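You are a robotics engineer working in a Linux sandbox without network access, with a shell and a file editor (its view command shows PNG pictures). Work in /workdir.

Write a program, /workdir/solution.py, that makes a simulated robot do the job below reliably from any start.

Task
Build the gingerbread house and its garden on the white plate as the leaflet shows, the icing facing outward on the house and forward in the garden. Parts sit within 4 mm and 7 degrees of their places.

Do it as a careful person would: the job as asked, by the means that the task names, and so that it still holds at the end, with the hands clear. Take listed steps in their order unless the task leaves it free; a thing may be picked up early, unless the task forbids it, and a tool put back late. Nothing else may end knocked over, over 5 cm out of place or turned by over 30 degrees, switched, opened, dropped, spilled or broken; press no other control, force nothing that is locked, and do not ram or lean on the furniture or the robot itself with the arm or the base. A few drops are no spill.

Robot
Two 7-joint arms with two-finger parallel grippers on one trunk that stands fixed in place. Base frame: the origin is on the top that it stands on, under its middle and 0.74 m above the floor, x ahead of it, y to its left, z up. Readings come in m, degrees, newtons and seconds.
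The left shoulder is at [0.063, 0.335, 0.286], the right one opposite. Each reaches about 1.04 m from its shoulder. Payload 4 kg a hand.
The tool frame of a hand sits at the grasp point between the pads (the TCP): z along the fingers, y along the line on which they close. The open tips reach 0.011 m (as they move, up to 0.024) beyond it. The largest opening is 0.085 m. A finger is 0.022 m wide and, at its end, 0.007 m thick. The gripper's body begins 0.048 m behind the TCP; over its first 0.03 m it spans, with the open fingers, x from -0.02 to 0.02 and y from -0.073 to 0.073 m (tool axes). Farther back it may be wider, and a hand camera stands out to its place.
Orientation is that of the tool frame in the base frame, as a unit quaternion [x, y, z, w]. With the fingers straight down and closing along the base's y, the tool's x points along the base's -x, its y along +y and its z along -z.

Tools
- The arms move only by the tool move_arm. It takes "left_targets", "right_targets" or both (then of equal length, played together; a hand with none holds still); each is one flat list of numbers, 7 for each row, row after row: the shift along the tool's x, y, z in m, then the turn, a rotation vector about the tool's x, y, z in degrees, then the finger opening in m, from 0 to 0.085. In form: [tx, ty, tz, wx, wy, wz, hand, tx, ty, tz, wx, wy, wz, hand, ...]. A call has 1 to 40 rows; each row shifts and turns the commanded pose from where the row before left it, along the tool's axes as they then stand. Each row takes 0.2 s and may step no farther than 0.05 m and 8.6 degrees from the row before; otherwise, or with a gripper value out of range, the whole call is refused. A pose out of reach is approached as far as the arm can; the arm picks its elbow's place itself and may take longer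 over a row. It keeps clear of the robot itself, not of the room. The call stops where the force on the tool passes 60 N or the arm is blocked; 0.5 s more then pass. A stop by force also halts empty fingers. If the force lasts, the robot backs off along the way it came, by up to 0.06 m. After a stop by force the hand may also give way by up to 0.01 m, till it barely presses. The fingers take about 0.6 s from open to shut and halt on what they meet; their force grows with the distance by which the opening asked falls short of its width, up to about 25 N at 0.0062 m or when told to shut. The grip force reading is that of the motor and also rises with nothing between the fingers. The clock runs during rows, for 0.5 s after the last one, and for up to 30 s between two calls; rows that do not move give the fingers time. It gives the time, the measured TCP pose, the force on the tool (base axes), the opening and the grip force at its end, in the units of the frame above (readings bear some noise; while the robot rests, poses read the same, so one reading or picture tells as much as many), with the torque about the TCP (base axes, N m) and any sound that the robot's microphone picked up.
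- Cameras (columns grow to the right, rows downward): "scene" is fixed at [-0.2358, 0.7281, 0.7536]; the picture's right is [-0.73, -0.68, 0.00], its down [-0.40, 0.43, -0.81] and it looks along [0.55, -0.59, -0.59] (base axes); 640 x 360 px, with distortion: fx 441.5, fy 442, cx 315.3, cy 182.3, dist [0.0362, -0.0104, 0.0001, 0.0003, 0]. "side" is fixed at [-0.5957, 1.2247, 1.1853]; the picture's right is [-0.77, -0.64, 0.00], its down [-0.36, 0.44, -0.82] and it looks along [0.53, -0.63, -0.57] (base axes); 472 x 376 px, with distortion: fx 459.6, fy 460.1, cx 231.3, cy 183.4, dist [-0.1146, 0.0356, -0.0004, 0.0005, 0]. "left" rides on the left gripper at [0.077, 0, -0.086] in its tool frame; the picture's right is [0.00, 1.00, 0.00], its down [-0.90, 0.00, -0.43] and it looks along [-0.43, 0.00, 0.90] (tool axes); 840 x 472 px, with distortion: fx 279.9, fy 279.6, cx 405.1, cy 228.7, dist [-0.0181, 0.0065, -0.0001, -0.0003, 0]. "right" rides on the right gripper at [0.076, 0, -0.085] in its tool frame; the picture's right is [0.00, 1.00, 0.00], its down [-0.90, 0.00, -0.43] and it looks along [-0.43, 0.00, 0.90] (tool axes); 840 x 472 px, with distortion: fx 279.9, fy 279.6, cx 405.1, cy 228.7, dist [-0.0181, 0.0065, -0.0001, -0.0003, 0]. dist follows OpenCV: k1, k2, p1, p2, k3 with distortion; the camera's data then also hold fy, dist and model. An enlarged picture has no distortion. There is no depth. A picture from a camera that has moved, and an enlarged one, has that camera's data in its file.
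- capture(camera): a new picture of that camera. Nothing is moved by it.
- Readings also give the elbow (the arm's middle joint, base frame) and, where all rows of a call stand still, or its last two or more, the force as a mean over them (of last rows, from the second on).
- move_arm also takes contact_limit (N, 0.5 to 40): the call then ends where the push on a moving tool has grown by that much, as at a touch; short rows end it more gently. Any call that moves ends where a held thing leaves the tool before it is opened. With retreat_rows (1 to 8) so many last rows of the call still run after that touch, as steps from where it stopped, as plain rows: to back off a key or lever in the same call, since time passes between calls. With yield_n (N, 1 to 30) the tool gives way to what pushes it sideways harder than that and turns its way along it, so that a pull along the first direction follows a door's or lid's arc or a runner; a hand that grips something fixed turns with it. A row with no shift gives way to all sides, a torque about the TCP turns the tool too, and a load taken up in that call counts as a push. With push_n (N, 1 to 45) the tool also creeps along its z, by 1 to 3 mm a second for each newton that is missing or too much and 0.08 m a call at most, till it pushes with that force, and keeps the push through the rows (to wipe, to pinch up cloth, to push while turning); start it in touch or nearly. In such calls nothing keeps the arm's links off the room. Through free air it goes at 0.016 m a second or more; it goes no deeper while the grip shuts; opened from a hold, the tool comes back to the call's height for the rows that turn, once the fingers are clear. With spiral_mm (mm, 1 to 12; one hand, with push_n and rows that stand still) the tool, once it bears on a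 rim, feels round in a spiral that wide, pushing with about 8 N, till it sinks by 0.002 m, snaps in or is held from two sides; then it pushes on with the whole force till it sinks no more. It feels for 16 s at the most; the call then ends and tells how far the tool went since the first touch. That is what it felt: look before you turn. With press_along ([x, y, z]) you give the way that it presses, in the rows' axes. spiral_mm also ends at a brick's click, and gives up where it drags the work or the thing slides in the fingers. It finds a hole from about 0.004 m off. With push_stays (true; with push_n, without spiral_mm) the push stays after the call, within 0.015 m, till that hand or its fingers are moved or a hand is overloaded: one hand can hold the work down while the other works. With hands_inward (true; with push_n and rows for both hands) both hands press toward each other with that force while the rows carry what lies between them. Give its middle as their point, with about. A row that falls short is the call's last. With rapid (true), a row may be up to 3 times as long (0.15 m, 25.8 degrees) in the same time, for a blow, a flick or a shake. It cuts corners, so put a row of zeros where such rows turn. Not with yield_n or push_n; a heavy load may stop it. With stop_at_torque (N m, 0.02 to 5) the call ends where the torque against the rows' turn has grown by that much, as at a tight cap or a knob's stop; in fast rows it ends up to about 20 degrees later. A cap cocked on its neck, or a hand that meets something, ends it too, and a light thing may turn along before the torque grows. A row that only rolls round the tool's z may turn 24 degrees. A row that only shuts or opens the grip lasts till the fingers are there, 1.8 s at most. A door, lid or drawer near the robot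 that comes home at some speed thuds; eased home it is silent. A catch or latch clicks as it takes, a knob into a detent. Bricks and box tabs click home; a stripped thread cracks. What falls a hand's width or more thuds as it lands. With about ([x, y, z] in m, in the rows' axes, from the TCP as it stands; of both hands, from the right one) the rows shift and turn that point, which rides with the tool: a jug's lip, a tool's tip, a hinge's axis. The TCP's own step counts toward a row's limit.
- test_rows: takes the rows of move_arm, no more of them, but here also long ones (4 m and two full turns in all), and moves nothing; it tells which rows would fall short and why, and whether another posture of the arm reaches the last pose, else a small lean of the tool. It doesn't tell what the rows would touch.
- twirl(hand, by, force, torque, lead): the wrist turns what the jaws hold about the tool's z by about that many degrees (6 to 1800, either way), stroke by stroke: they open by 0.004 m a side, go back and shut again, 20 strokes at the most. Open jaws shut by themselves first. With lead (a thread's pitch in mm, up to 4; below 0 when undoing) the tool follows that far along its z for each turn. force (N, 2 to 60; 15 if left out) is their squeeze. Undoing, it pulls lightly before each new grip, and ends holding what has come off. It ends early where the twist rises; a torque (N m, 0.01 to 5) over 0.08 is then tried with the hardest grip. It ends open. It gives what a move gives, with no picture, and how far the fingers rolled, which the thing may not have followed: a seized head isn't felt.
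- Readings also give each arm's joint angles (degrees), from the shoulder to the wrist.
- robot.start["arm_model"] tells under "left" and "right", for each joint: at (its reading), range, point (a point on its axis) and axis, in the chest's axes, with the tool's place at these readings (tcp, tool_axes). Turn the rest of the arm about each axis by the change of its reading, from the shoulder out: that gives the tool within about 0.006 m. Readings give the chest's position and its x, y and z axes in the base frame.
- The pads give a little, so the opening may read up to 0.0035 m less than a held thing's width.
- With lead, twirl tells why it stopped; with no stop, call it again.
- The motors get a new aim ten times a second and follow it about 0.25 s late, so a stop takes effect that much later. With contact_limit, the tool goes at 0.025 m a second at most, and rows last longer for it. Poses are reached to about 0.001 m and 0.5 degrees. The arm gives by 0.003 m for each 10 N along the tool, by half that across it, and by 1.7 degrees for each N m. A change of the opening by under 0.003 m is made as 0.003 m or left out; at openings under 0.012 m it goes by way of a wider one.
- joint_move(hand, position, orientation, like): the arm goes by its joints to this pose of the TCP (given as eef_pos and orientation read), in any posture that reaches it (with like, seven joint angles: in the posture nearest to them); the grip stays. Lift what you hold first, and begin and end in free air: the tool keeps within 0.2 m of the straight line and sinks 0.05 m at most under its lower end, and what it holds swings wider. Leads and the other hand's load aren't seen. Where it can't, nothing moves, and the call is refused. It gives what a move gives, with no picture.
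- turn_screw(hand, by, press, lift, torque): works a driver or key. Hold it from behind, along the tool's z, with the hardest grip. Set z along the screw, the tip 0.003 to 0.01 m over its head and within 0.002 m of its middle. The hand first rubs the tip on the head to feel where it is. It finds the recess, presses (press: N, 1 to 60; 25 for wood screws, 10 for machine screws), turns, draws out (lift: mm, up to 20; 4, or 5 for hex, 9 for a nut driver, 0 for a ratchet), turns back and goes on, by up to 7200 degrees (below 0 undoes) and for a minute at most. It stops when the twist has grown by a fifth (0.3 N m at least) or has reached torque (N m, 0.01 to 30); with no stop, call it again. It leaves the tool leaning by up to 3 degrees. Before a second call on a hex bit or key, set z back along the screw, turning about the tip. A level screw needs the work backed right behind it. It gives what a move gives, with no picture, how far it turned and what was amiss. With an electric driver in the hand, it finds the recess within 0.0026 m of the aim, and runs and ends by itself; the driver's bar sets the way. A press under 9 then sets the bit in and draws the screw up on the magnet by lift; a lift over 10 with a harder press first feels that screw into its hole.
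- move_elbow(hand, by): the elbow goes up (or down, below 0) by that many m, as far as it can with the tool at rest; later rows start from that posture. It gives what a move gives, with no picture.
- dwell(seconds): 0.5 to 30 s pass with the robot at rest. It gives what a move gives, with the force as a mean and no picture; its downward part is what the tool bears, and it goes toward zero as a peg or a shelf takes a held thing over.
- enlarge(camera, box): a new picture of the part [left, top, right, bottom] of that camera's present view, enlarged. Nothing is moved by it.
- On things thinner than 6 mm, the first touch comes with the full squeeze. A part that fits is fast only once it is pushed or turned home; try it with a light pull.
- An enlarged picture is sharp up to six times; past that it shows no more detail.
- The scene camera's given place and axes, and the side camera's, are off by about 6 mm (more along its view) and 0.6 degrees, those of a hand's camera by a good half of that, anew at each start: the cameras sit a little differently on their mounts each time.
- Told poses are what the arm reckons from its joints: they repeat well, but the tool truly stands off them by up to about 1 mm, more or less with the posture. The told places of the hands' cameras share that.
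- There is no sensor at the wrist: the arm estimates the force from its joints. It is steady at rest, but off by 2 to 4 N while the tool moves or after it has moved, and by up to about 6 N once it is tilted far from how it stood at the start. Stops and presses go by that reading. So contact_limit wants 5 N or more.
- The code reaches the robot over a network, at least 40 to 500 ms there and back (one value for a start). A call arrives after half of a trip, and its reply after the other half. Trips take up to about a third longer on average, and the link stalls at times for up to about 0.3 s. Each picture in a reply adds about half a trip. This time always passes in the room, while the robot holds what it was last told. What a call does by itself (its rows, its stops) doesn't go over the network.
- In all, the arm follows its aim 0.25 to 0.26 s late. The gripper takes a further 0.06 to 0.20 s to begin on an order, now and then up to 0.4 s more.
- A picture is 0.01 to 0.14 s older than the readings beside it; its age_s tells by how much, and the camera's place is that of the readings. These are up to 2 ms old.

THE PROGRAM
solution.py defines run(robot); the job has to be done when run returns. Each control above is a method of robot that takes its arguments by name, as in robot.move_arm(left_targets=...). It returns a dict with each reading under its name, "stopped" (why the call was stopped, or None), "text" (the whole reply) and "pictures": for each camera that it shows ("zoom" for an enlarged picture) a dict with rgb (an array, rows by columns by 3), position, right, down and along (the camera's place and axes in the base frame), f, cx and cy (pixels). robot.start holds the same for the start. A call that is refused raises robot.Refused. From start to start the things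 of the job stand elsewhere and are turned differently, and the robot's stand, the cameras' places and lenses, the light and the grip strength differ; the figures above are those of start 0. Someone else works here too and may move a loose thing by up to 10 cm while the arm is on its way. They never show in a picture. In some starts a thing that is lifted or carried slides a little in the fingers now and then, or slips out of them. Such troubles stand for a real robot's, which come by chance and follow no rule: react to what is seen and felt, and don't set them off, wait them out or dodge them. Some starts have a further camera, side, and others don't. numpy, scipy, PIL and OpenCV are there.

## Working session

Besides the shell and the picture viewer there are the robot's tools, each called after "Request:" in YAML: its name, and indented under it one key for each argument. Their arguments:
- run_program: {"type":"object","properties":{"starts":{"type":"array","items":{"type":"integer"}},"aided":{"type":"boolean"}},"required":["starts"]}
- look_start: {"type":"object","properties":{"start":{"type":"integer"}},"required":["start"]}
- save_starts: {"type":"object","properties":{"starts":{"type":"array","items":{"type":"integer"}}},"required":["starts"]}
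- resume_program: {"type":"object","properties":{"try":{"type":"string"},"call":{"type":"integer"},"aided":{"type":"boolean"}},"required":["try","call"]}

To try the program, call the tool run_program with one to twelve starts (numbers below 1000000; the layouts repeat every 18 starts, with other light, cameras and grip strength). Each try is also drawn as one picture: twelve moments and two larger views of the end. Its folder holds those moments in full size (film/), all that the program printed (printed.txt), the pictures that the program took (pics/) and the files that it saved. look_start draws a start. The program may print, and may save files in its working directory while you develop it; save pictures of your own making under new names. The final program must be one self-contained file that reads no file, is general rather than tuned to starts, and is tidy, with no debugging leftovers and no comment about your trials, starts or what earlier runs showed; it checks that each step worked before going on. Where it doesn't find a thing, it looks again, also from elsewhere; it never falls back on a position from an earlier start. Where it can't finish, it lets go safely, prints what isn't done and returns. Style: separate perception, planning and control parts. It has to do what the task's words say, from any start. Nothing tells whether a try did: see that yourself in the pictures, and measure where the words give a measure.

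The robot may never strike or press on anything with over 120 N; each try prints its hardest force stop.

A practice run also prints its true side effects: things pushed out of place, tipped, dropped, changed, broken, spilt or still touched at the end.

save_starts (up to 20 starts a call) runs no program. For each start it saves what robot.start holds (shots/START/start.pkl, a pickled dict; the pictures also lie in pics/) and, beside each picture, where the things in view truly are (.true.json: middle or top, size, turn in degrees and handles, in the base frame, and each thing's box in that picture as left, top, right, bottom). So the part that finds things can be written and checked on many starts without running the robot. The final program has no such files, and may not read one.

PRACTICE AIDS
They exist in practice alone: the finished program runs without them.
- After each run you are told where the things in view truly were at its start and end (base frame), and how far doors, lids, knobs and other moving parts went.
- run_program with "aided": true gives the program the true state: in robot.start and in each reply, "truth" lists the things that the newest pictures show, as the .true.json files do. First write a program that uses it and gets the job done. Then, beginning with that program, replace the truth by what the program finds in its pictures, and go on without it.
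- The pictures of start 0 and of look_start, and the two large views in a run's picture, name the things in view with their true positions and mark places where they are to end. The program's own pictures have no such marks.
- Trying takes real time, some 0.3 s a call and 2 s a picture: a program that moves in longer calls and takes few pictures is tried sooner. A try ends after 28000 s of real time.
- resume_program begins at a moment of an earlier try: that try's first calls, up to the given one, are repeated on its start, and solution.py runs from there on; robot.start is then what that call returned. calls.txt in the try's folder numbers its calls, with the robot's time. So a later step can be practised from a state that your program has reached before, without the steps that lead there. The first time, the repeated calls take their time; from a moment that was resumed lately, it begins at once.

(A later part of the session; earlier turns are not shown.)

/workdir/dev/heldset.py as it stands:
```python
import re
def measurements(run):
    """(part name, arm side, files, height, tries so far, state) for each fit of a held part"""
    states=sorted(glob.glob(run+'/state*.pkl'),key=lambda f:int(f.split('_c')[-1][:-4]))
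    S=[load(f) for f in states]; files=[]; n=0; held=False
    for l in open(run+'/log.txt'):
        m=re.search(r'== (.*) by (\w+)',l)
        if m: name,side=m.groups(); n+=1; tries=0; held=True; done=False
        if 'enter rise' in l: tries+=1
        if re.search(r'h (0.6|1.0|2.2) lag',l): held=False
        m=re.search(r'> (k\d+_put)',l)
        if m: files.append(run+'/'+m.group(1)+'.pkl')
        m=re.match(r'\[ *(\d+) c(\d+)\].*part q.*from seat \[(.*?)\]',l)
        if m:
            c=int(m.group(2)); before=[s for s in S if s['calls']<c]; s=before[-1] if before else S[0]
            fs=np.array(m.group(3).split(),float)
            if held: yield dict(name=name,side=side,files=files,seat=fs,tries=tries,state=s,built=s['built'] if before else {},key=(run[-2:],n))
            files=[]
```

```bash
cd /workdir && for s in 68 76 77; do echo "#### $s"; awk '/== candy/{p=1} p{print} /STATE/{if(p){exit}}' runs/024_start$s/log.txt | grep -v '> k\|grip \|plate q' | cut -c1-200; done
```

```text
#### 68
[ 577 c317] == candy stick by right cost 3.4
[ 587 c321]   pick look q 0.83 n 162 [ 0.25 -2.02 -0.   -0.   -0.    1.19]
[ 590 c323]   pick look q 0.81 n 162 [-0.16 -0.04 -0.   -0.   -0.01  0.  ]
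[ 593 c325]   at grasp [-0.04 -0.25  0.12  0.03 -0.08  0.37]
[ 613 c336]   lifted gap 11.2 force 3.0
[ 626 c341]   watcher True [0.   0.23 0.12]
[ 626 c343]    part q 0.60 [(92, 153), (84, 141)] [ 0.4   0.51 -0.32 -0.03 -0.31 -0.27] from seat [-0.23  0.02 34.26 -0.31 -0.34 -0.48]
[ 632 c347]    part q 0.64 [(101, 143), (81, 142)] [-0.32  0.35 -0.26 -0.04 -0.12 -0.09] from seat [-0.11  0.23 23.24 -0.3  -0.27 -0.11]
[ 636 c351]    part q 0.65 [(119, 143), (68, 146)] [-0.63  0.16 -1.76  0.29 -0.2  -0.15] from seat [-0.75  0.45  8.98  0.31  0.01 -0.16]
[ 638 c352]     h 9.0 lag 0.1 push -1.3 [ 0.46 -0.24  0.08  0.29  0.01 -0.27] F [ 0.1 -0.8  0. ] g 10.8/3.5
[ 639 c353]     h 6.4 lag -0.3 push 1.7 [ 0.24 -0.25 -0.32  0.31  0.01 -0.16] F [ 1.  -0.1  1.7] g 10.8/2.8
[ 640 c354]     h 4.4 lag 0.5 push 1.3 [ 0.24 -0.26  0.48  0.31  0.01 -0.16] F [1.7 2.  1.3] g 10.8/4.0
[ 640 c356]    part q 0.80 [(120, 144), (109, 142)] [ 0.45 -0.21  1.59  0.12  0.17  0.1 ] from seat [ 0.75 -0.27  6.48  0.42  0.2  -0.05]
[ 640 c356]   enter rise 2.1 far 2.4
[ 643 c360]    part q 0.64 [(112, 149), (76, 147)] [-1.01 -0.18 -1.74  0.33 -0.26  0.11] from seat [-0.85 -0.47  8.4   0.07 -0.24  0.24]
[ 645 c361]     h 9.0 lag -0.5 push -1.4 [-0.25  0.24 -0.51  0.07 -0.24  0.24] F [ 0.6  1.3 -0.7] g 10.8/3.1
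[ 646 c362]     h 6.4 lag 0.7 push 0.4 [-0.16  0.33  0.69  0.07 -0.24  0.24] F [-0.7 -0.8 -0.3] g 10.8/3.4
[ 647 c363]     h 4.4 lag -0.1 push 0.5 [ 0.03  0.62 -0.11  0.07 -0.24  0.24] F [ 0.1 -1.3 -0.2] g 10.8/3.7
[ 647 c365]    part q 0.83 [(122, 148), (117, 139)] [ 1.62 -0.32  3.44  0.08  0.39  0.03] from seat [1.53 0.37 7.9  0.14 0.16 0.25]
[ 647 c365]   enter rise 3.3 far 3.8
[ 653 c370]   watcher True [0.12 0.2  0.12]
[ 653 c371]    part q 0.44 [(97, 153), (59, 146), (40, 144)] [-0.23 -0.21 -1.61 -0.32 -0.2  -0.21] from seat [-0.52  0.47  9.38 -0.63 -0.19 -0.4 ]
[ 655 c372]     h 9.0 lag -0.0 push -1.1 [ 0.15 -0.28  0.03 -0.24  0.28  0.02] F [ 1.4  0.4 -1.1] g 10.8/3.4
[ 656 c373]     h 6.4 lag -0.7 push 0.4 [ 0.   -0.43 -0.7   0.12 -0.07  0.1 ] F [-0.7  0.9 -0.7] g 10.8/3.4
[ 657 c374]     h 4.4 lag -0.8 push -0.1 [ 0.09 -0.14 -0.81  0.12 -0.07  0.1 ] F [-1.  -0.5 -1.2] g 10.8/3.6
[ 657 c376]    part q 0.79 [(118, 154), (108, 133)] [ 2.2  -0.33  5.44  0.28  0.57  0.19] from seat [ 2.35 -0.37  9.18  0.37  0.5   0.3 ]
[ 657 c376]   enter rise 4.6 far 5.6
[ 660 c380]    part q 0.52 [(90, 151), (64, 145)] [-0.55  0.18 -0.51  0.27 -0.12  0.08] from seat [-0.51  0.07 10.13  0.21  0.04 -0.37]
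[ 662 c381]     h 9.0 lag -0.5 push 0.0 [-0.28  0.21 -0.47  0.11  0.16 -0.24] F [ 0.5 -0.8 -1. ] g 10.8/3.7
[ 663 c382]     h 6.4 lag -0.1 push -0.8 [-0.59  0.1  -0.06  0.11  0.16 -0.24] F [ 1.3 -0.6 -1.8] g 10.8/3.2
[ 664 c383]     h 4.4 lag 0.4 push 0.6 [-0.3   0.5   0.43  0.11  0.16 -0.24] F [ 1.7  0.8 -0.4] g 10.8/3.3
[ 664 c385]    part q 0.79 [(123, 150), (101, 135)] [ 2.83 -0.28  5.6   0.2  -0.04 -0.01] from seat [ 2.42  0.15 10.32  0.31  0.09 -0.25]
[ 664 c385]   enter rise 6.0 far 6.6
[ 667 c389]    part q 0.47 [(82, 147), (55, 145)] [-0.26  0.32 -1.21  0.25  0.04 -0.02] from seat [ 0.2  -0.31 10.15  0.06 -0.27  0.09]
[ 669 c390]     h 9.0 lag -0.2 push 2.1 [-0.81 -0.23 -0.24  0.07 -0.27  0.2 ] F [ 0.7 -0.2  0.5] g 10.8/3.6
[ 670 c391]     h 6.4 lag -0.0 push -0.7 [-0.63  0.07 -0.04  0.07 -0.27  0.2 ] F [ 2.1 -0.1 -0.2] g 10.8/3.3
[ 671 c392]     h 4.4 lag 0.1 push -0.2 [ 0.48 -0.72  0.09 -0.28  0.08  0.24] F [-0.6  1.5  0.3] g 10.8/3.0
[ 671 c394]    part q 0.64 [(115, 147), (70, 143)] [ 2.2  -0.45  4.83 -0.08 -0.49 -0.01] from seat [ 2.53 -0.98  9.11 -0.34 -0.4   0.24]
[ 671 c394]   enter rise 4.9 far 6.0
[ 677 c399]   watcher True [-0.    0.23  0.12]
[ 677 c400]    part q 0.29 [(72, 148), (49, 146), (5, 146)] [-0.17 -0.08 -1.17 -0.05 -0.54 -0.19] from seat [-0.38  0.43 10.05  0.1  -0.1  -0.09]
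[ 677 c400] TROUBLE the candy stick is not seen in the fingers
[ 704 c414] plate [250.3  -50.89  16.  ] -89.96 1.0
[ 724 c421]   watcher True [0.06 0.21 0.24]
[ 724 c423]    part q 0.60 [(81, 158), (88, 122)] [ 3.8  -1.19  5.94  0.03  0.9   0.01] from seat [ 3.92 -0.86 41.17 -0.07  1.06 -0.04]
[ 731 c427]    part q 0.61 [(90, 144), (71, 122)] [-1.4   0.82  0.64  0.07 -0.08 -0.13] from seat [-1.1   0.86 24.27  0.07  0.36 -0.17]
[ 735 c431]    part q 0.70 [(115, 145), (69, 116)] [ 0.04 -0.09  0.35  0.44 -0.    0.21] from seat [ 0.63 -0.46 11.68  0.12 -0.08  0.01]
[ 737 c432]     h 9.0 lag -0.5 push -1.3 [ 0.01  0.52 -0.52  0.13 -0.08  0.13] F [ 0.1 -0.4 -1.6] g 10.8/3.1
[ 738 c433]     h 6.4 lag -0.3 push 2.0 [-0.    0.22 -0.32  0.12 -0.08  0.01] F [ 1.9 -0.2  0.4] g 10.8/3.3
[ 739 c434]     h 4.4 lag 0.1 push 1.4 [-0.31 -0.39  0.08  0.12 -0.08  0.01] F [ 3.3 -1.2 -0.2] g 10.8/3.4
[ 739 c436]    part q 0.76 [(128, 144), (70, 116)] [ 0.12  0.03 -0.28  0.1  -0.58  0.  ] from seat [-0.36 -0.4   4.28  0.24 -0.64  0.02]
[ 739 c436]   enter rise -0.2 far 0.9
[ 741 c437]     h 2.2 lag 0.5 push 1.6 [ 0.1   0.27  0.46  0.14 -0.06  0.02] F [ 0.8 -0.2  1.4] g 10.8/3.6
[ 745 c441]    part q 0.78 [(152, 162), (67, 118)] [ 0.93  0.05  0.17 -0.06 -0.97 -0.06] from seat [ 0.55  0.05  0.23 -0.08 -0.95 -0.07]
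[ 756 c447] REFUSED joint_move it found no way there; nothing moved {'position': array([ 0.13, -0.27,  0.31]), 'like': array([128.74, -20.21,   0.  , 131.91,  17.26,  97.45, -77.36])}
[ 774 c454] REFUSED joint_move it found no way there; nothing moved {'position': array([ 0.13, -0.27,  0.31]), 'like': array([128.74, -20.21,   0.  , 131.91,  17.26,  97.45, -77.36])}
[ 791 c461] REFUSED joint_move it found no way there; nothing moved {'position': array([ 0.13, -0.27,  0.31]), 'like': array([128.74, -20.21,   0.  , 131.91,  17.26,  97.45, -77.36])}
[ 796 c464] REFUSED joint_move it found no way there; nothing moved {'position': array([ 0.13, -0.27,  0.31]), 'like': array([128.74, -20.21,   0.  , 131.91,  17.26,  97.45, -77.36])}
[ 810 c470]    again fence q 0.46 [ 0.13 -0.54 -0.02 -0.02 -0.01 -0.39]
[ 810 c470]    again fence q 0.56 [-0.58 -0.03 -0.01 -0.02 -0.   -0.06]
[ 810 c470]    again gingerbread man q 0.76 [-0.64  0.03 -0.03  0.01 -0.    1.01]
[ 810 c470]    again yellow lollipop q 0.75 [ 0.9  -1.04 -0.03 -0.    0.01 -0.28]
[ 810 c470]    again red lollipop q 0.91 [ 0.11 -0.57  0.41  0.07 -0.02 -0.01]
[ 810 c470]    again tree q 0.65 [-0.72  0.36 -0.03  0.04  0.03  0.59]
[ 810 c470]    again tree q 0.58 [-0.53  0.29 -0.02  0.02  0.04  0.19]
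[ 810 c470]    found fence [ 207.76 -262.26   24.37] -89.52 q 0.51 True
[ 826 c478] == tree by right cost 0.1
[ 838 c482]   pick look q 0.93 n 126 [ 1.08 -0.05  0.    0.1  -0.01 -2.47]
[ 840 c484]   pick look q 0.83 n 121 [-0.63  0.05  0.01  0.18 -0.01 -0.26]
[ 843 c486]   at grasp [0.02 0.12 0.45 0.3  0.04 0.18]
[ 856 c493]   lifted gap 6.8 force 2.9
[ 864 c497]   watcher True [0.21 0.06 0.24]
[ 864 c499]    part q 0.85 [(5, 12), (102, 114)] [ 1.22 -0.29 -1.04 -0.22  0.39 -0.08] from seat [  5.5   -1.26 152.29  -0.58   0.24  -0.06]
[ 870 c503]    part q 0.77 [(40, 73), (97, 104)] [-1.02  0.58  1.01 -0.22  0.06 -0.14] from seat [ 4.16  0.44 27.71 -0.47 -0.04 -0.19]
[ 873 c507]    part q 0.81 [(52, 74), (94, 106)] [ 0.42 -0.11 -0.44 -0.06  0.08  0.04] from seat [-0.16 -0.05 14.04  0.16  0.1   0.34]
[ 875 c508]     h 12.5 lag 0.8 push 0.8 [-0.56  0.55  0.84  0.16  0.1   0.34] F [1.3 0.2 0. ] g 6.8/3.1
[ 876 c509]     h 9.9 lag 1.4 push 3.1 [-0.57  0.55  1.44  0.24  0.18 -0.23] F [0.4 0.3 3.1] g 6.8/2.8
[ 876 c511]    part q 0.86 [(60, 76), (85, 92)] [-0.44  0.31  0.18 -0.15  0.37 -1.34] from seat [-1.12  1.07 11.63  0.06  0.52 -1.57]
[ 876 c511]   enter rise 3.6 far 4.2
[ 879 c515]    part q 0.83 [(50, 74), (98, 105)] [-0.03 -0.77 -0.22  0.12 -0.19  1.41] from seat [ 0.08 -0.35 14.36 -0.23 -0.08  1.4 ]
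[ 881 c516]     h 12.5 lag -0.5 push 1.4 [ 0.21 -0.15 -0.54 -0.14 -0.16  0.1 ] F [-0.3 -0.5  0.2] g 6.8/3.0
[ 882 c517]     h 9.9 lag -0.5 push -1.2 [ 0.08 -0.16 -0.54 -0.14  0.01  0.18] F [ 2.2 -0.7 -1. ] g 6.8/3.2
[ 883 c518]     h 7.9 lag -0.1 push -1.0 [-0.01 -0.36 -0.14 -0.14  0.01  0.1 ] F [ 0.5 -0.6 -0.8] g 6.8/3.5
[ 883 c520]    part q 0.84 [(62, 80), (75, 84)] [-0.17 -0.3   0.02 -1.3   0.1  -1.2 ] from seat [-0.28 -0.79  7.9  -1.42  0.13 -1.14]
[ 883 c520]   enter rise -0.1 far 1.2
[ 886 c521]     h 4.5 lag -0.5 push 0.7 [ 0.52 -0.89 -0.51 -0.04 -0.05  0.06] F [ 1.  -0.2 -0.1] g 6.8/3.1
[ 886 c522]     h 0.6 lag -0.1 push -1.1 [ 0.02 -0.2  -0.12 -0.04 -0.05  0.06] F [ 0.3 -0.6 -1.9] g 6.8/2.9
[ 890 c526]    part q 0.91 [(81, 84), (90, 104)] [-0.48  0.91  0.93  1.77  1.07 -1.46] from seat [-0.51  0.74  0.71  1.74  1.05 -1.49]
[ 897 c529] STATE 8
#### 76
[ 613 c325] == candy stick by right cost 3.1
[ 623 c330]   pick look q 0.86 n 162 [-0.62  0.03  0.    0.   -0.   -0.09]
[ 626 c332]   pick look q 0.83 n 162 [-0.02  0.08  0.01  0.   -0.01  0.  ]
[ 630 c334]   at grasp [-0.69  0.26 -0.2   0.03  0.1  -0.29]
[ 640 c339]   lifted gap 10.9 force 3.4
[ 652 c344]   watcher True [0.   0.23 0.12]
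[ 652 c346]    part q 0.62 [(98, 143), (75, 137)] [ 0.97 -1.    0.42 -0.17 -0.07  0.06] from seat [ 0.57 -0.38 34.71 -0.19 -0.13  0.09]
[ 660 c350]    part q 0.71 [(107, 147), (95, 138)] [-0.38  0.65  0.1  -0.03  0.02  0.13] from seat [-0.6   0.08 23.36 -0.12 -0.12  0.07]
[ 664 c354]    part q 0.67 [(127, 155), (74, 145)] [-0.88  0.16 -2.58  0.79 -0.16 -0.17] from seat [-1.24  0.64  8.68  1.03  0.01 -0.02]
[ 667 c357]    part q 0.67 [(115, 147), (83, 147)] [-0.93 -0.17 -2.51  0.22 -0.04  0.08] from seat [-0.72  0.38  8.27  0.12 -0.1   0.03]
[ 670 c360]    part q 0.50 [(91, 161), (62, 146)] [-1.08  0.24 -2.5   0.2  -0.03  0.01] from seat [-0.56  0.19  7.92  0.31 -0.12  0.04]
[ 673 c361]     h 9.0 lag -0.2 push 2.1 [-0.54  0.2  -0.14 -0.03  0.24  0.07] F [-0.7  1.4  1.9] g 10.9/2.8
[ 674 c362]     h 6.4 lag 0.2 push -0.7 [-0.64  0.1   0.26 -0.03  0.24  0.07] F [-0.9  1.7  1.2] g 10.9/3.5
[ 675 c363]     h 4.4 lag 0.0 push -1.8 [-0.34 -0.01  0.06 -0.03  0.24  0.07] F [-1.5  1.2  0.1] g 10.9/3.0
[ 675 c365]    part q 0.67 [(117, 154), (84, 147)] [ 1.55 -0.05  3.4  -0.14 -0.35 -0.04] from seat [ 1.06 -0.07  7.84 -0.17 -0.12  0.03]
[ 675 c365]   enter rise 3.4 far 3.7
[ 680 c369]    part q 0.46 [(82, 162), (61, 148)] [-1.27  0.45 -3.08  0.17  0.23 -0.18] from seat [-0.91  0.76  8.18  0.48  0.   -0.14]
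[ 682 c372]    part q 0.39 [(65, 162), (62, 160)] [-1.19 -0.54 -4.33 -0.02  0.17 -0.28] from seat [-0.98 -0.26  7.21 -0.24  0.19 -0.46]
[ 685 c375]    part q 0.27 [(70, 162), (17, 162)] [ 0.86  0.77 -0.88  0.3  -4.91 -0.15] from seat [ 1.72  0.51 10.5   0.41 -4.97 -0.19]
[ 685 c375] TROUBLE the candy stick is not seen in the fingers
[ 715 c388] plate [308.16 -19.21  16.  ] -87.4 0.9953810623556582
[ 735 c394]   watcher True [0.12 0.2  0.12]
[ 735 c396]    part q 0.31 [(82, 155), (12, 145)] [ 2.14 -0.08  8.09 -0.06  3.78  0.34] from seat [ 0.9  -0.87 42.   -0.2   3.73  0.34]
[ 735 c396] TROUBLE the candy stick is not seen in the fingers
[ 756 c404] plate [308.41 -19.06  16.  ] -87.39 1.0
[ 775 c410]   watcher True [0.05 0.17 0.19]
[ 775 c412]    part q 0.73 [(94, 154), (109, 125)] [ 6.1   0.68 14.48  0.19 -0.43  0.53] from seat [ 5.3  -0.33 48.68  0.07 -0.56  0.65]
[ 788 c416]   watcher True [0.   0.23 0.12]
[ 788 c418]    part q 0.64 [(97, 143), (84, 138)] [-0.62 -0.93  0.62 -0.29 -0.02 -0.09] from seat [-1.18 -0.09 34.77 -0.25  0.09  0.08]
[ 796 c422]    part q 0.67 [(117, 154), (80, 138)] [ 0.02  0.41 -0.22 -0.14 -0.04  0.07] from seat [ 0.24  0.31 23.77 -0.29 -0.04  0.04]
[ 800 c426]    part q 0.70 [(131, 150), (73, 140)] [-1.06 -0.19 -1.74  0.27 -0.02 -0.06] from seat [-1.43  0.08  8.61  0.67 -0.01  0.  ]
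[ 803 c427]     h 9.0 lag -0.2 push -1.0 [ 0.03  0.02 -0.19 -0.02 -0.11  0.07] F [-1.8  1.4  0.7] g 10.9/2.4
[ 804 c428]     h 6.4 lag 0.5 push 0.3 [ 0.13 -0.08  0.51 -0.02 -0.11  0.07] F [-2.5  1.5  1. ] g 10.9/2.9
[ 806 c429]     h 4.4 lag -0.1 push 0.4 [ 0.15  0.22 -0.09 -0.02 -0.11  0.07] F [-1.7  1.7  1.1] g 10.9/2.9
[ 806 c431]    part q 0.82 [(129, 145), (101, 135)] [ 1.   -0.17  1.51  0.14  0.03 -0.01] from seat [ 1.13  0.08  5.96  0.16 -0.04  0.06]
[ 806 c431]   enter rise 1.4 far 1.9
[ 809 c432]     h 2.2 lag 0.2 push -0.2 [ 0.23  0.15  0.24  0.01 -0.07  0.07] F [-2.2  1.1  0.9] g 10.9/2.8
[ 813 c436]    part q 0.89 [(145, 156), (72, 89)] [ 1.04  0.19  0.54  0.11 -0.12  0.14] from seat [ 1.18  0.31  0.48  0.1  -0.14  0.13]
[ 836 c446]    again red lollipop q 0.38 [ 0.04 -0.7   0.27  3.78 -0.   -0.56]
[ 836 c446]    again fence q 0.77 [ 0.45 -0.28 -0.05  0.02 -0.    0.01]
[ 836 c446]    again fence q 0.78 [ 0.24 -0.07 -0.03 -0.01 -0.   -0.12]
[ 836 c446]    again yellow lollipop q 0.91 [ 0.03  0.27  0.01 -0.01 -0.02 -0.09]
[ 836 c446]    again gingerbread man q 0.78 [ 0.22 -0.24 -0.02  0.    0.01  0.54]
[ 836 c446]    again tree q 0.70 [ 0.13 -0.03 -0.04  0.03 -0.01  0.95]
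[ 836 c446]    again tree q 0.64 [ 0.37 -0.06 -0.01  0.02  0.01  0.64]
[ 836 c446]    found red lollipop [ 321.41 -331.31   12.52] -123.81 q 0.93 True
[ 856 c455] == tree by right cost 0.1
[ 868 c459]   pick look q 0.88 n 137 [-1.52  0.24  0.    0.07 -0.   -1.89]
[ 871 c461]   pick look q 0.85 n 124 [ 1.4  -0.04  0.01  0.02 -0.01 -0.12]
[ 875 c463]   at grasp [-0.15  0.36  0.39  0.05  0.34  0.07]
[ 885 c468]   lifted gap 6.7 force 3.4
[ 895 c472]   watcher True [ 0.14 -0.    0.22]
[ 895 c474]    part q 0.90 [(10, 17), (92, 96)] [ 0.57  0.22 -0.36  0.17 -0.17  0.05] from seat [  5.58  -0.93 152.76   0.05  -0.64   0.09]
[ 903 c478]    part q 0.79 [(53, 68), (78, 98)] [-1.42 -0.78 -1.13 -0.61  0.86  0.19] from seat [ 4.39 -1.36 26.65 -0.8   0.97  0.2 ]
[ 907 c482]    part q 0.77 [(60, 75), (73, 98)] [ 0.83  0.84  0.93  0.35 -1.66 -0.24] from seat [ 0.03  1.15 15.75  0.58 -1.58 -0.03]
[ 910 c483]     h 12.5 lag 0.2 push -0.3 [ 0.15 -0.51  0.24 -0.04 -0.27 -0.03] F [-0.1 -2.4 -1.1] g 6.7/3.1
[ 911 c484]     h 9.9 lag -0.2 push 2.5 [ 0.16 -0.41 -0.16 -0.04 -0.27 -0.03] F [-1.  -0.8  1.4] g 6.7/3.4
[ 913 c485]     h 7.9 lag -0.6 push 2.4 [ 0.47 -0.32 -0.56 -0.04 -0.27 -0.03] F [-0.5 -1.1  1.3] g 6.7/3.2
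[ 913 c487]    part q 0.71 [(48, 62), (42, 65)] [-0.32 -0.97  1.07 -0.72 -0.    0.32] from seat [ 0.32 -1.09  8.12 -0.77 -0.26  0.25]
[ 913 c487]   enter rise 0.5 far 1.4
[ 916 c488]     h 4.5 lag 0.6 push -1.1 [ 0.45  0.19  0.55 -0.05 -0.26 -0.07] F [-1.1 -0.2  0.2] g 6.7/3.5
[ 917 c489]     h 0.6 lag -0.0 push -2.1 [-0.15 -0.02 -0.03 -0.12  0.31 -0.07] F [-2.9 -1.  -0.8] g 6.7/3.6
[ 921 c493]    part q 0.73 [(95, 112), (56, 95)] [-0.86 -0.75  0.3  -0.54  0.74 -0.6 ] from seat [-1.03 -0.89  0.4  -0.54  0.74 -0.63]
[ 930 c496] STATE 8
#### 77
[ 528 c338] == candy stick by left cost 3.7
[ 546 c346]   pick look q 0.88 n 162 [-1.27 -0.2  -0.    0.   -0.   -0.35]
[ 549 c348]   pick look q 0.87 n 162 [-0.26  0.15  0.02  0.   -0.02  0.04]
[ 552 c350]   at grasp [ 0.84  0.14 -0.43  0.14 -0.11  0.07]
[ 563 c356]   lifted gap 10.6 force 3.6
[ 576 c362]   watcher True [ 0.   -0.23  0.12]
[ 576 c364]    part q 0.63 [(109, 148), (69, 135)] [ 0.17 -0.56  0.85 -0.16 -0.19 -0.24] from seat [ 0.58 -9.01 34.18 -0.11 -0.2  -0.22]
[ 583 c368]    part q 0.63 [(121, 149), (57, 135)] [ 0.25  0.32 -0.63  0.06  0.05  0.01] from seat [ 0.39 -5.84 22.13  0.19  0.06  0.34]
[ 586 c372]    part q 0.62 [(114, 150), (66, 142)] [-0.76  0.67 -2.91  0.26  0.38  0.19] from seat [ 0.08 -2.25  8.07  0.24  0.26 -0.16]
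[ 588 c375]    part q 0.58 [(106, 157), (71, 146)] [-0.65  0.87 -2.13  0.18  0.14 -0.01] from seat [-0.32 -2.19  8.14  0.43  0.28 -0.19]
[ 590 c376]     h 9.0 lag -0.4 push -0.5 [-0.36  0.21 -0.34  0.09 -0.2   0.27] F [ 1.1  1.4 -0.3] g 10.6/3.4
[ 591 c377]     h 6.4 lag 0.0 push 1.5 [-0.37  0.06  0.04 -0.26  0.02  0.33] F [1.4 1.4 1.2] g 10.6/3.8
[ 592 c378]     h 4.4 lag 0.2 push 1.8 [ 0.13 -0.16  0.19 -0.25  0.17 -0.23] F [2.3 0.  1.5] g 10.6/3.4
[ 592 c380]    part q 0.69 [(126, 151), (70, 135)] [ 0.74 -1.11  3.44  0.16  0.    0.09] from seat [ 0.91 -2.44  7.79 -0.1   0.18 -0.15]
[ 592 c380]   enter rise 3.8 far 4.0
[ 595 c384]    part q 0.63 [(121, 148), (56, 134)] [ 1.08 -1.26  4.75  0.03 -0.57 -0.2 ] from seat [ 1.58 -4.62 15.68  0.11 -0.75  0.07]
[ 597 c387]    part q 0.61 [(113, 152), (63, 137)] [-0.54  0.37 -2.29  0.18 -0.09 -0.08] from seat [-0.64 -2.16  8.22  0.19 -0.18  0.18]
[ 598 c388]     h 9.0 lag 0.2 push 0.4 [ 0.31 -0.08  0.18 -0.04  0.05 -0.23] F [-0.6  0.   1.5] g 10.6/3.4
[ 600 c389]     h 6.4 lag 0.1 push -1.0 [ 0.21 -0.24  0.04 -0.04  0.05 -0.23] F [-1.3  1.   0.5] g 10.6/3.9
[ 600 c390]     h 4.4 lag -0.3 push -0.5 [ 0.11  0.06 -0.3  -0.04  0.05 -0.23] F [1.1 2.5 1. ] g 10.6/3.4
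[ 600 c392]    part q 0.74 [(125, 148), (82, 133)] [ 0.74 -0.69  2.34  0.04  0.11  0.19] from seat [ 0.67 -1.95  6.36 -0.    0.17 -0.06]
[ 600 c392]   enter rise 2.1 far 2.4
[ 607 c397]   watcher True [ 0.11 -0.2   0.12]
[ 607 c398]    part q 0.45 [(102, 159), (66, 147), (34, 144)] [-0.3   0.83 -2.2   0.53  0.07 -0.02] from seat [-1.02 -1.91  8.77  0.48  0.09  0.32]
[ 608 c399]     h 9.0 lag -0.0 push 0.2 [-0.06 -0.34 -0.13 -0.21 -0.    0.18] F [0.3 0.9 1. ] g 10.6/3.6
[ 609 c400]     h 6.4 lag 0.1 push -1.0 [-0.16 -0.37 -0.03 -0.21 -0.    0.18] F [0.9 1.1 0. ] g 10.6/3.5
[ 610 c401]     h 4.4 lag -0.1 push 0.7 [-0.06 -0.31 -0.22 -0.21 -0.    0.18] F [1.  2.4 1.7] g 10.6/3.3
[ 610 c403]    part q 0.51 [(98, 152), (35, 111)] [ 1.09  0.12 -0.55 -0.04 -7.58 -1.97] from seat [ 1.07 -1.46  3.41 -0.22 -7.59 -1.76]
[ 610 c403]   enter rise -0.7 far 7.6
[ 613 c407]    part q 0.55 [(99, 150), (63, 143)] [-0.01 -0.17 -0.89 -0.   -0.29  0.15] from seat [-0.83 -2.42  9.84  0.49 -0.07 -0.1 ]
[ 614 c408]     h 9.0 lag -0.3 push 2.6 [-0.35  0.46 -0.14  0.03  0.14 -0.04] F [1.  1.  1.8] g 10.6/4.4
[ 616 c409]     h 6.4 lag 0.0 push 0.1 [ 0.56 -0.27 -0.03  0.03  0.14 -0.04] F [1.3 2.4 1.9] g 10.6/3.8
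[ 616 c410]     h 4.4 lag 0.4 push -1.2 [ 0.26  0.01  0.46  0.03  0.14 -0.04] F [0.8 1.6 0.6] g 10.6/3.4
[ 616 c412]    part q 0.51 [(96, 151), (39, 112)] [ 1.22  0.12  0.11 -0.05 -7.33 -2.15] from seat [ 1.67 -1.01  4.84 -0.01 -7.19 -2.18]
[ 616 c412]   enter rise 0.5 far 7.1
[ 619 c416]    part q 0.50 [(96, 161), (56, 144)] [-0.44  0.5  -0.33 -0.01  0.22 -0.19] from seat [-0.21 -2.59 10.05  0.03  0.01 -0.18]
[ 621 c417]     h 9.0 lag -0.0 push 1.3 [ 0.1   0.17  0.02  0.15  0.01 -0.18] F [1.8 2.2 0.3] g 10.6/3.6
[ 622 c418]     h 6.4 lag -0.1 push 1.1 [-0.39  0.04 -0.12  0.03  0.01 -0.18] F [1.6 1.7 1.4] g 10.6/3.4
[ 623 c419]     h 4.4 lag -0.4 push 0.8 [-0.29 -0.06 -0.46  0.03  0.01 -0.18] F [1.1 2.2 1.1] g 10.6/4.2
[ 623 c421]    part q 0.53 [(102, 155), (40, 115)] [ 1.52 -0.02  0.31 -0.1  -7.46 -1.98] from seat [ 1.33 -1.42  4.17 -0.09 -7.44 -2.17]
[ 623 c421]   enter rise -0.1 far 7.0
[ 630 c426]   watcher True [ 0.   -0.23  0.12]
[ 630 c427]    part q 0.34 [(90, 162), (60, 144), (5, 147)] [-0.25  0.36 -1.29  0.24 -0.68  0.12] from seat [-0.14 -2.44  9.35  0.39 -0.67  0.39]
[ 630 c427] TROUBLE the candy stick is not seen in the fingers
[ 655 c440] plate [315.19  13.91  16.  ] -90.51 1.0
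[ 673 c446]   watcher True [ 0.11 -0.2   0.12]
[ 673 c448]    part q 0.63 [(107, 148), (69, 130)] [ 1.36 -2.08  6.95 -0.13  0.43  0.26] from seat [  2.35 -10.2   39.61  -0.08   0.24   0.29]
[ 680 c452]    part q 0.64 [(116, 150), (61, 127)] [ 0.51  0.16 -0.05 -0.02 -0.06 -0.03] from seat [ 0.32 -5.84 22.93  0.16 -0.29 -0.21]
[ 683 c456]    part q 0.73 [(122, 148), (80, 127)] [-0.06  0.11 -0.68  0.4  -0.36 -0.07] from seat [ 0.07 -2.37 10.18  0.11 -0.32 -0.2 ]
[ 685 c457]     h 9.0 lag 0.2 push -0.3 [-0.16  0.51  0.29 -0.12  0.01 -0.12] F [0.9 1.  0.6] g 10.6/3.2
[ 686 c458]     h 6.4 lag -0.1 push 2.0 [ 0.35 -0.18 -0.2  -0.12  0.01 -0.12] F [1.7 2.  2.6] g 10.6/3.7
[ 687 c459]     h 4.4 lag -0.6 push 1.4 [ 0.26 -0.04 -0.68 -0.12  0.01 -0.12] F [2.3 0.1 2. ] g 10.6/3.4
[ 687 c461]    part q 0.78 [(126, 148), (89, 127)] [-0.22 -0.19  0.64 -0.35  0.32  0.07] from seat [ 0.15 -1.24  4.24 -0.45  0.34 -0.05]
[ 687 c461]   enter rise 0.0 far 0.4
[ 689 c462]     h 2.2 lag -0.4 push -1.4 [ 0.27  0.31 -0.28 -0.1   0.02 -0.11] F [2.1 1.1 0.6] g 10.6/3.8
[ 692 c466]    part q 0.81 [(148, 158), (52, 88)] [ 0.31 -0.03  0.58  0.   -0.14 -0.  ] from seat [ 0.35  0.01  0.5   0.01 -0.12 -0.03]
[ 715 c477]    again red lollipop q 0.34 [-0.08 -1.58 -0.58  1.33 -0.   -0.2 ]
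[ 715 c477]    again fence q 0.96 [-0.6  -0.15 -0.05  0.01  0.01 -0.01]
[ 715 c477]    again gingerbread man q 0.93 [-0.18 -0.25 -0.02 -0.01  0.01  0.06]
[ 715 c477]    again fence q 0.96 [-0.59 -0.06 -0.02  0.01  0.01 -0.21]
[ 715 c477]    again yellow lollipop q 0.88 [0.64 0.2  0.02 0.03 0.   0.25]
[ 715 c477]    again tree q 0.80 [-0.77 -0.16 -0.03  0.    0.02 -0.46]
[ 715 c477]    again tree q 0.79 [-0.21 -0.18 -0.01 -0.02 -0.01  0.  ]
[ 715 c477]    found red lollipop [ 271.68 -261.99   12.53] -81.26 q 0.81 True
[ 732 c486] == tree by right cost 0.2
[ 744 c490]   pick look q 0.88 n 130 [ 0.84  0.28  0.    0.1  -0.   -1.14]
[ 746 c492]   pick look q 0.90 n 126 [-0.65  0.14  0.01  0.18 -0.01 -0.45]
[ 748 c494]   at grasp [-0.32 -0.02  0.3  -0.1  -0.03 -0.09]
[ 761 c501]   lifted gap 6.8 force 2.8
[ 770 c505]   watcher True [0.17 0.05 0.28]
[ 770 c507]    part q 0.94 [(10, 10), (104, 111)] [-0.34 -0.65 -0.23 -0.06  0.57  0.09] from seat [  4.19  -0.68 153.15  -0.02   0.34  -0.2 ]
[ 776 c511]    part q 0.86 [(50, 70), (89, 92)] [ 0.02 -0.05 -0.13  0.16  0.23 -0.02] from seat [ 4.85 -0.21 27.6   0.4   0.   -0.16]
[ 779 c515]    part q 0.83 [(49, 70), (80, 85)] [-0.43 -0.08  0.2   0.02  0.44  0.08] from seat [-1.04 -0.43 14.33 -0.15  0.54  0.03]
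[ 781 c516]     h 12.5 lag -0.4 push 0.1 [ 0.36 -0.71 -0.36 -0.07 -0.03  0.03] F [ 2.5  0.9 -0.8] g 6.8/2.9
[ 782 c517]     h 9.9 lag 0.1 push -0.2 [ 0.3  -0.4   0.15 -0.07 -0.19  0.03] F [ 2.1  0.3 -1. ] g 6.8/2.9
[ 783 c518]     h 7.9 lag -0.4 push -0.2 [ 0.2  -0.2  -0.35 -0.07 -0.19  0.03] F [ 2.4  0.5 -1. ] g 6.8/3.1
[ 783 c520]    part q 0.92 [(71, 80), (57, 59)] [-0.34  0.27  0.    0.31  0.46  0.07] from seat [-0.45  0.24  7.77  0.26  0.27  0.14]
[ 783 c520]   enter rise -0.4 far 0.5
[ 785 c521]     h 4.5 lag 0.1 push 0.9 [-0.43 -0.02  0.07 -0.06 -0.03  0.07] F [ 2.1  0.4 -0.1] g 6.8/3.1
[ 786 c522]     h 0.6 lag 0.7 push 1.1 [-0.12 -0.01  0.67 -0.06 -0.03  0.07] F [ 2.1 -0.8  0.1] g 6.8/2.9
[ 789 c526]    part q 0.85 [(73, 85), (77, 92)] [-0.61 -0.22  0.7   0.39  1.09 -0.6 ] from seat [-0.18 -0.11  0.51  0.41  1.04 -0.62]
[ 796 c529] STATE 8
```

```bash
cd /workdir && cat dev/mont.py; R=runs/024_start68; python3 dev/mont.py 2 800 $R/k117_put.jpg $R/k118_put.jpg $R/k119_put.jpg $R/k120_put.jpg $R/k121_put.jpg runs/024_start73/k061_lost.jpg
```

```text
import sys, cv2, numpy as np
def mont(files,out,cols=2,w=840):
    a=[]
    for f in files:
        im=cv2.imread(f) if isinstance(f,str) else f
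        im=cv2.resize(im,(w,int(round(im.shape[0]*w/im.shape[1]))),interpolation=cv2.INTER_AREA)
        if isinstance(f,str): cv2.putText(im,f.split('/')[-1][:-4],(4,16),0,0.5,(0,255,255),1)
        a.append(im)
    h=max(x.shape[0] for x in a); a=[np.pad(x,((0,h-x.shape[0]),(0,0),(0,0))) for x in a]
    while len(a)%cols: a.append(np.zeros_like(a[0]))
    cv2.imwrite(out,np.vstack([np.hstack(a[i:i+cols]) for i in range(0,len(a),cols)]))
if __name__=='__main__':
    mont(sys.argv[3:],'/workdir/v/a.png',int(sys.argv[1]),int(sys.argv[2]))
```

View /workdir/v/a.png

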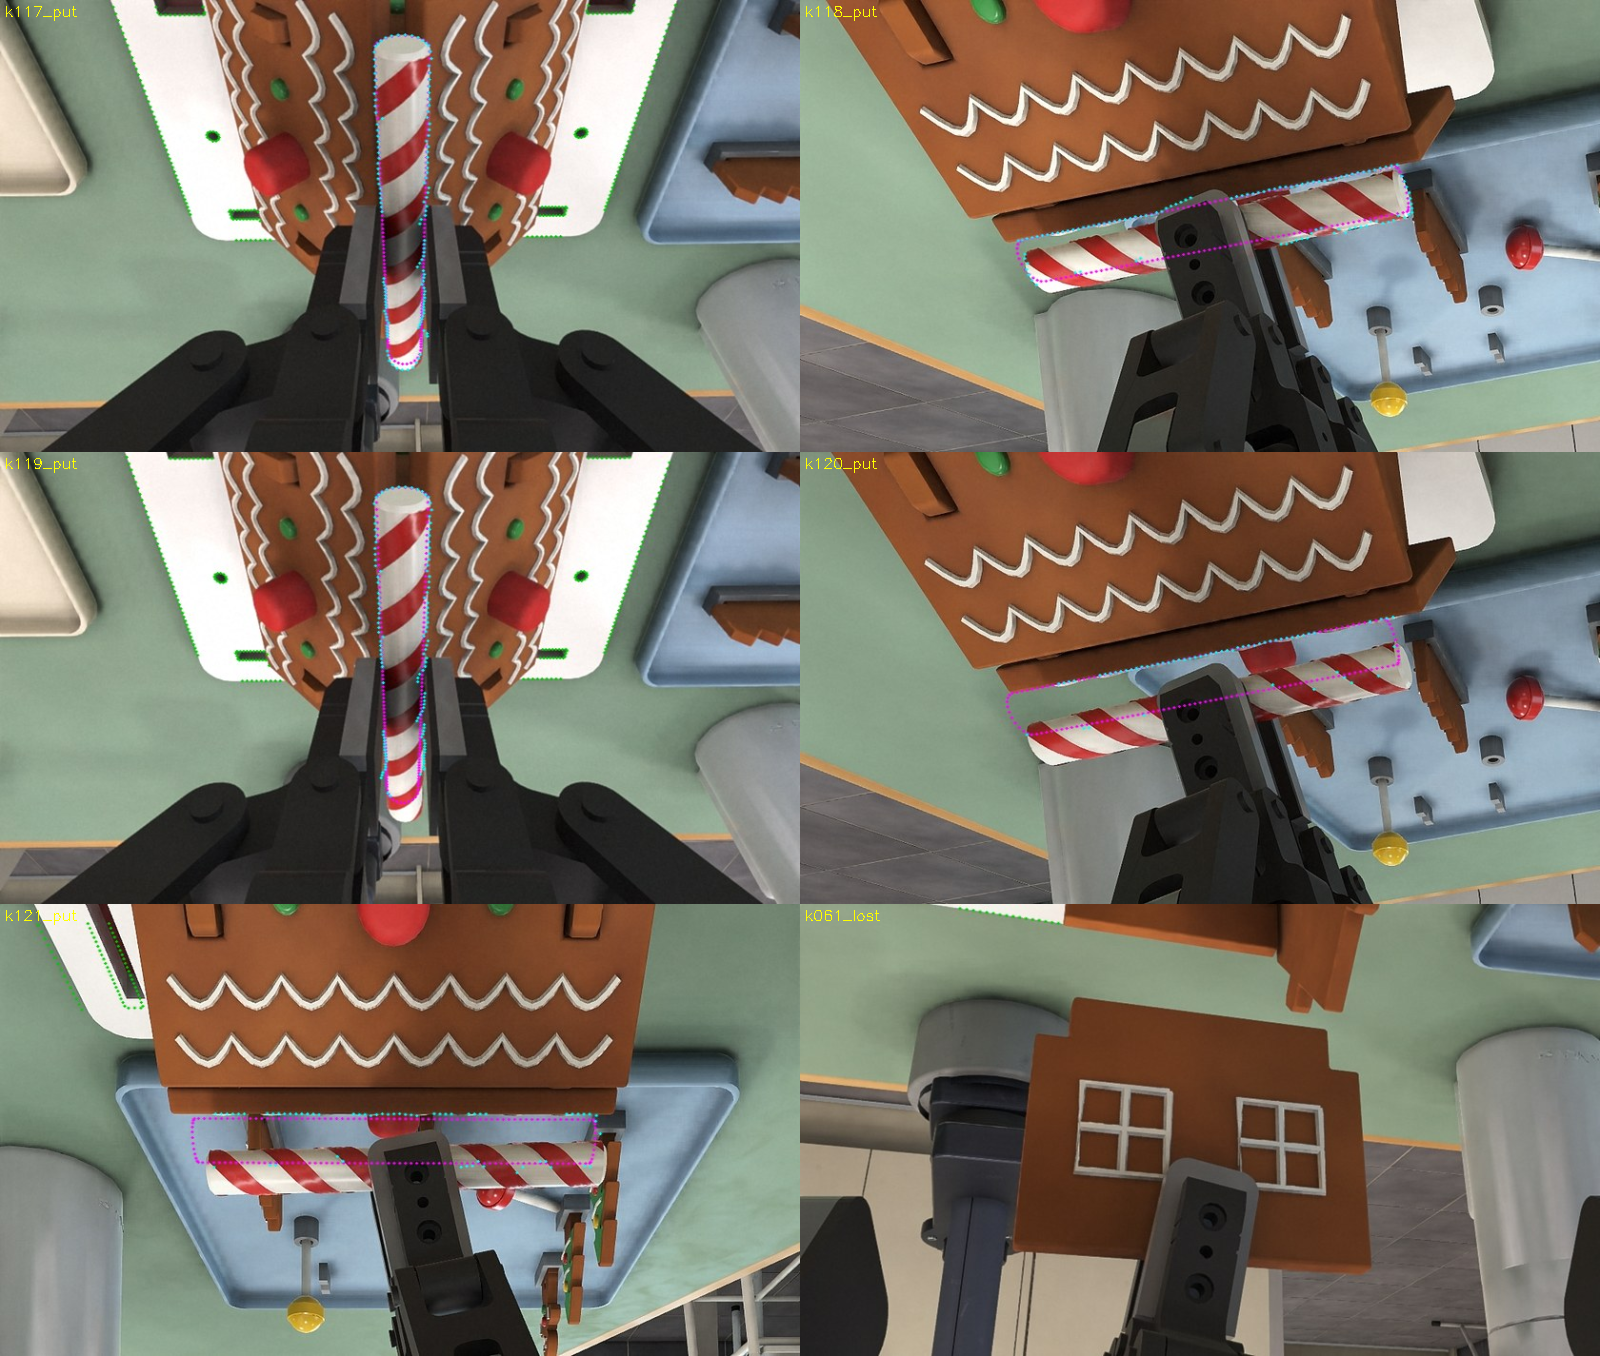

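```bash
cd /workdir && cat dev/lib.py; cat dev/heldtest.py; sed -n 1,200p src/dbg.py 2>/dev/null || sed -n 1,200p dev/dbg.py
```

```text
import glob, pickle, sys, time, os
log=lambda *a:None
_D={}
step6=lambda T:step_of(T)*[1e3,1e3,1e3,57.3,57.3,57.3]
_d=os.path.dirname(os.path.abspath(__file__))+'/../src/'
for _f in sorted(glob.glob(_d+'s[0-9]*.py')): exec(compile(open(_f).read(),_f,'exec'))
np.set_printoptions(suppress=True,precision=2,linewidth=170)
def load(f): return pickle.load(open(f,'rb'))
DATA=sorted(glob.glob('/workdir/runs/01[12]_*'))
def truth(d,name): return [t for t in load(d+'/overw.pkl')['truth'] if t['name']==name]
def draw(view,items,scale=1,reach=0.001,blockers=None):
    im=cv2.resize(view.rgb.astype(np.uint8)[...,::-1],None,fx=scale,fy=scale,interpolation=cv2.INTER_CUBIC).copy()
    px=lambda P:np.round(((view.project(P)+.5)*scale-.5)*16).astype(int)
    for shape,pose in items:
        for c,p,n in shape.contours(transform(inverse(pose),view.eye)):
            if len(p):
                for u in px(transform(pose,p)): cv2.circle(im,tuple(int(v) for v in np.clip(u,-1e6,1e6)),12,(255,0,255),-1,cv2.LINE_AA,4)
        e=trace(view,shape,pose,reach)
        for u in px(e.points+e.offsets[:,None]*e.normals): cv2.circle(im,tuple(int(v) for v in u),12,(255,255,0),-1,cv2.LINE_AA,4)
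    return im
sys.path.insert(0,'/workdir/dev')
from mont import mont
def yaw_of(T): return np.degrees(np.arctan2(T[1,0],T[0,0]))
SH={p.shape.name:p.shape for p in ALL_PLACES}
def kept(f):
    d=load(f); rgb=cv2.imdecode(d['png'],1); T=d['told']
    v=View(dict(rgb=rgb,right=T[:3,0],down=T[:3,1],along=T[:3,2],position=T[:3,3],f=d['f'],cx=d['middle'][0],cy=d['middle'][1]),blockers=d['blockers']); v.pose=d['pose']
    v.items=[(SH[n],p) for n,p in d['items']]; v.truth=d['truth']; return v
import os,sys
os.environ['OMP_NUM_THREADS']=os.environ['OPENBLAS_NUM_THREADS']='1'
exec(open('lib.py').read()); exec(open('heldset.py').read()); cv2.setNumThreads(1)
import collections
def square(H,spot):
    n=H[:3,1]*np.sign(H[1,1]); w=np.cross(n,[0,1,0])
    return shift(*spot)@nudge(np.r_[0,0,0,w])@shift(*-spot)@H
VAR=[(None,0),(None,1),(0.3,0),(0.3,1),(0.1,0),(0.1,1),(0.03,1)]
out=[]
for run in sorted(glob.glob('../runs/018_*'))[int(sys.argv[1])::2]:
    lines=open(run+'/log.txt').read()
    for m in measurements(run):
        if m['name'] not in ('tree','fence','side wall','window gable','door gable') or not 12.6<m['seat'][2]<35 or len(m['files'])<2: continue
        i=lines.index(os.path.basename(m['files'][-1])[:-4]); rest=lines[i:i+2500].split('\n')
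        if 'enter rise' in rest[2]: continue
        res=None
        if ' h 12.5' in rest[2] and ' h 9.9' in rest[3]:
            e=np.array(re.search(r'\[([^\[]*?)\] F',rest[3]).group(1).split(),float)
            r=re.search(r'enter rise (\S+) far (\S+)','\n'.join(rest))
            if r: res=(e,float(r.group(1))<1.9 and float(r.group(2))<3.6)
        views=[kept(f) for f in m['files']]; shape,old=views[0].items[0]
        tool=views[0].told@inverse(m['state']['arms'][m['side']][0]); plate=m['state']['plates'][m['side']]
        spot=np.array([0,0,0.015]); frame=tool@shift(*spot); fits=[]
        for r,brown in VAR:
            vs=[copy.copy(v) for v in views]
            if brown:
                for v in vs: v.maps=dict(v.maps,biscuit=v.maps['brown'])
            guess=old if r is None else tool@square(inverse(tool)@old,spot)
            f=fit(shape,guess,vs,leeway(4,2,4,r or 2,5,r or 2),2*MM,frame)
            fits.append((step6(inverse(old)@f.pose),inverse(tool)@f.pose,f.quality))
        out.append((m['name'],m['key'],m['tries'],res,fits))
pickle.dump(out,open('/tmp/held%s.pkl'%sys.argv[1],'wb'))

# ---- development only ----
import pickle, time, traceback, os
np.set_printoptions(suppress=True, precision=2, linewidth=200)
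_D = dict(n=0, t=0.0, calls=0, truth=None, f=None)
def log(*a):
    if _D['f']: print('[%4.0f c%d]' % (_D['t'], _D['calls']), *a, file=_D['f'], flush=True)
def yaw_of(T): return round(float(np.degrees(np.arctan2(T[1, 0], T[0, 0]))), 2)
def step6(T): return step_of(T) * [1e3, 1e3, 1e3, 57.3, 57.3, 57.3]
def noted(arm, reply):
    _D['t'] = reply['time']
    if reply.get('stopped'): log('STOPPED', arm.side, reply['stopped'], arm.force)
    for line in reply['text'].split('\n'):
        if any(w in line for w in ('sound', 'thud', 'crack', 'click', 'snap', 'short', 'reach')) and _D['calls']: log('TEXT', line[:300])
def begin(robot):
    _D['f'] = open('log.txt', 'w')
    for name in ('move_arm', 'joint_move', 'enlarge', 'capture', 'dwell'):
        def wrap(fn, name=name):
            def call(**kw):
                _D['calls'] += 1
                try: r = fn(**kw)
                except Exception as e:
                    log('REFUSED', name, str(e)[:300], {k: np.round(v, 3) for k, v in kw.items() if k in ('position', 'like')}); raise
                if r.get('truth') and name in ('enlarge', 'capture'): _D['truth'] = r['truth']
                return r
            return call
        setattr(robot, name, wrap(getattr(robot, name)))
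def keep(name, view, items=(), edges=None, dots=None):
    _D['n'] += 1
    base = 'k%03d_%s' % (_D['n'], name)
    rgb = view.rgb.astype(np.uint8)
    pickle.dump(dict(png=cv2.imencode('.png', rgb)[1], pose=view.pose, told=view.told, f=view.f, middle=view.middle, blockers=view.blockers,
                     items=[(s.name, p) for s, p in items], truth=_D['truth']), open(base + '.pkl', 'wb'))
    im = rgb[..., ::-1].copy()
    extra = dots
    dots = lambda P, c: [cv2.circle(im, tuple(int(v) for v in np.clip(u, -1e6, 1e6)), 14, c, -1, cv2.LINE_AA, 4) for u in np.round(view.project(P) * 16)]
    for shape, pose in items:
        for c, p, n in shape.contours(transform(inverse(pose), view.eye)):
            if len(p): dots(transform(pose, p), (255, 0, 255))
    for e, c in ((edges, (255, 255, 0)), (getattr(view, 'plate_trace', None), (0, 200, 0))):
        if e is not None and len(e.points): dots(e.points + e.offsets[:, None] * e.normals, c)
    if extra is not None and len(extra): dots(extra, (0, 0, 255))
    cv2.imwrite(base + '.jpg', im, [cv2.IMWRITE_JPEG_QUALITY, 88])
    log('   >', base)
def report_parts(parts):
    for p in parts: log('   found', p.shape.name, p.centre * 1e3, yaw_of(p.pose), 'q %.2f' % getattr(p, 'quality', 0), p.sure)
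def give_up(setbacks): return setbacks.total() >= _D.get('limit', 5)
def restore(job): pass
def save_state(job):
    w = job.world
    pickle.dump(dict(calls=_D['calls'], plates={a.side: p for a, p in w.plates.items()}, loose=[(p.shape.name, p.pose, p.sure) for p in w.loose],
                     built={ALL_PLACES.index(k): v for k, v in w.built.items()}, vacant=w.vacant, far=w.far_edge,
                     arms={a.side: (a.mount, a.correction, a.opening, a.kinematics.__dict__) for a in w.arms}), open('state%02d_c%d.pkl' % (len(w.built), _D['calls']), 'wb'))
    log('STATE', len(w.built))
    if len(w.built) >= _D.get('stop', 99): raise SystemExit
_run = run
def run(robot):
    try: _run(robot)
    except SystemExit: pass
    except Exception:
        log(traceback.format_exc()); print(traceback.format_exc()[-600:])
```

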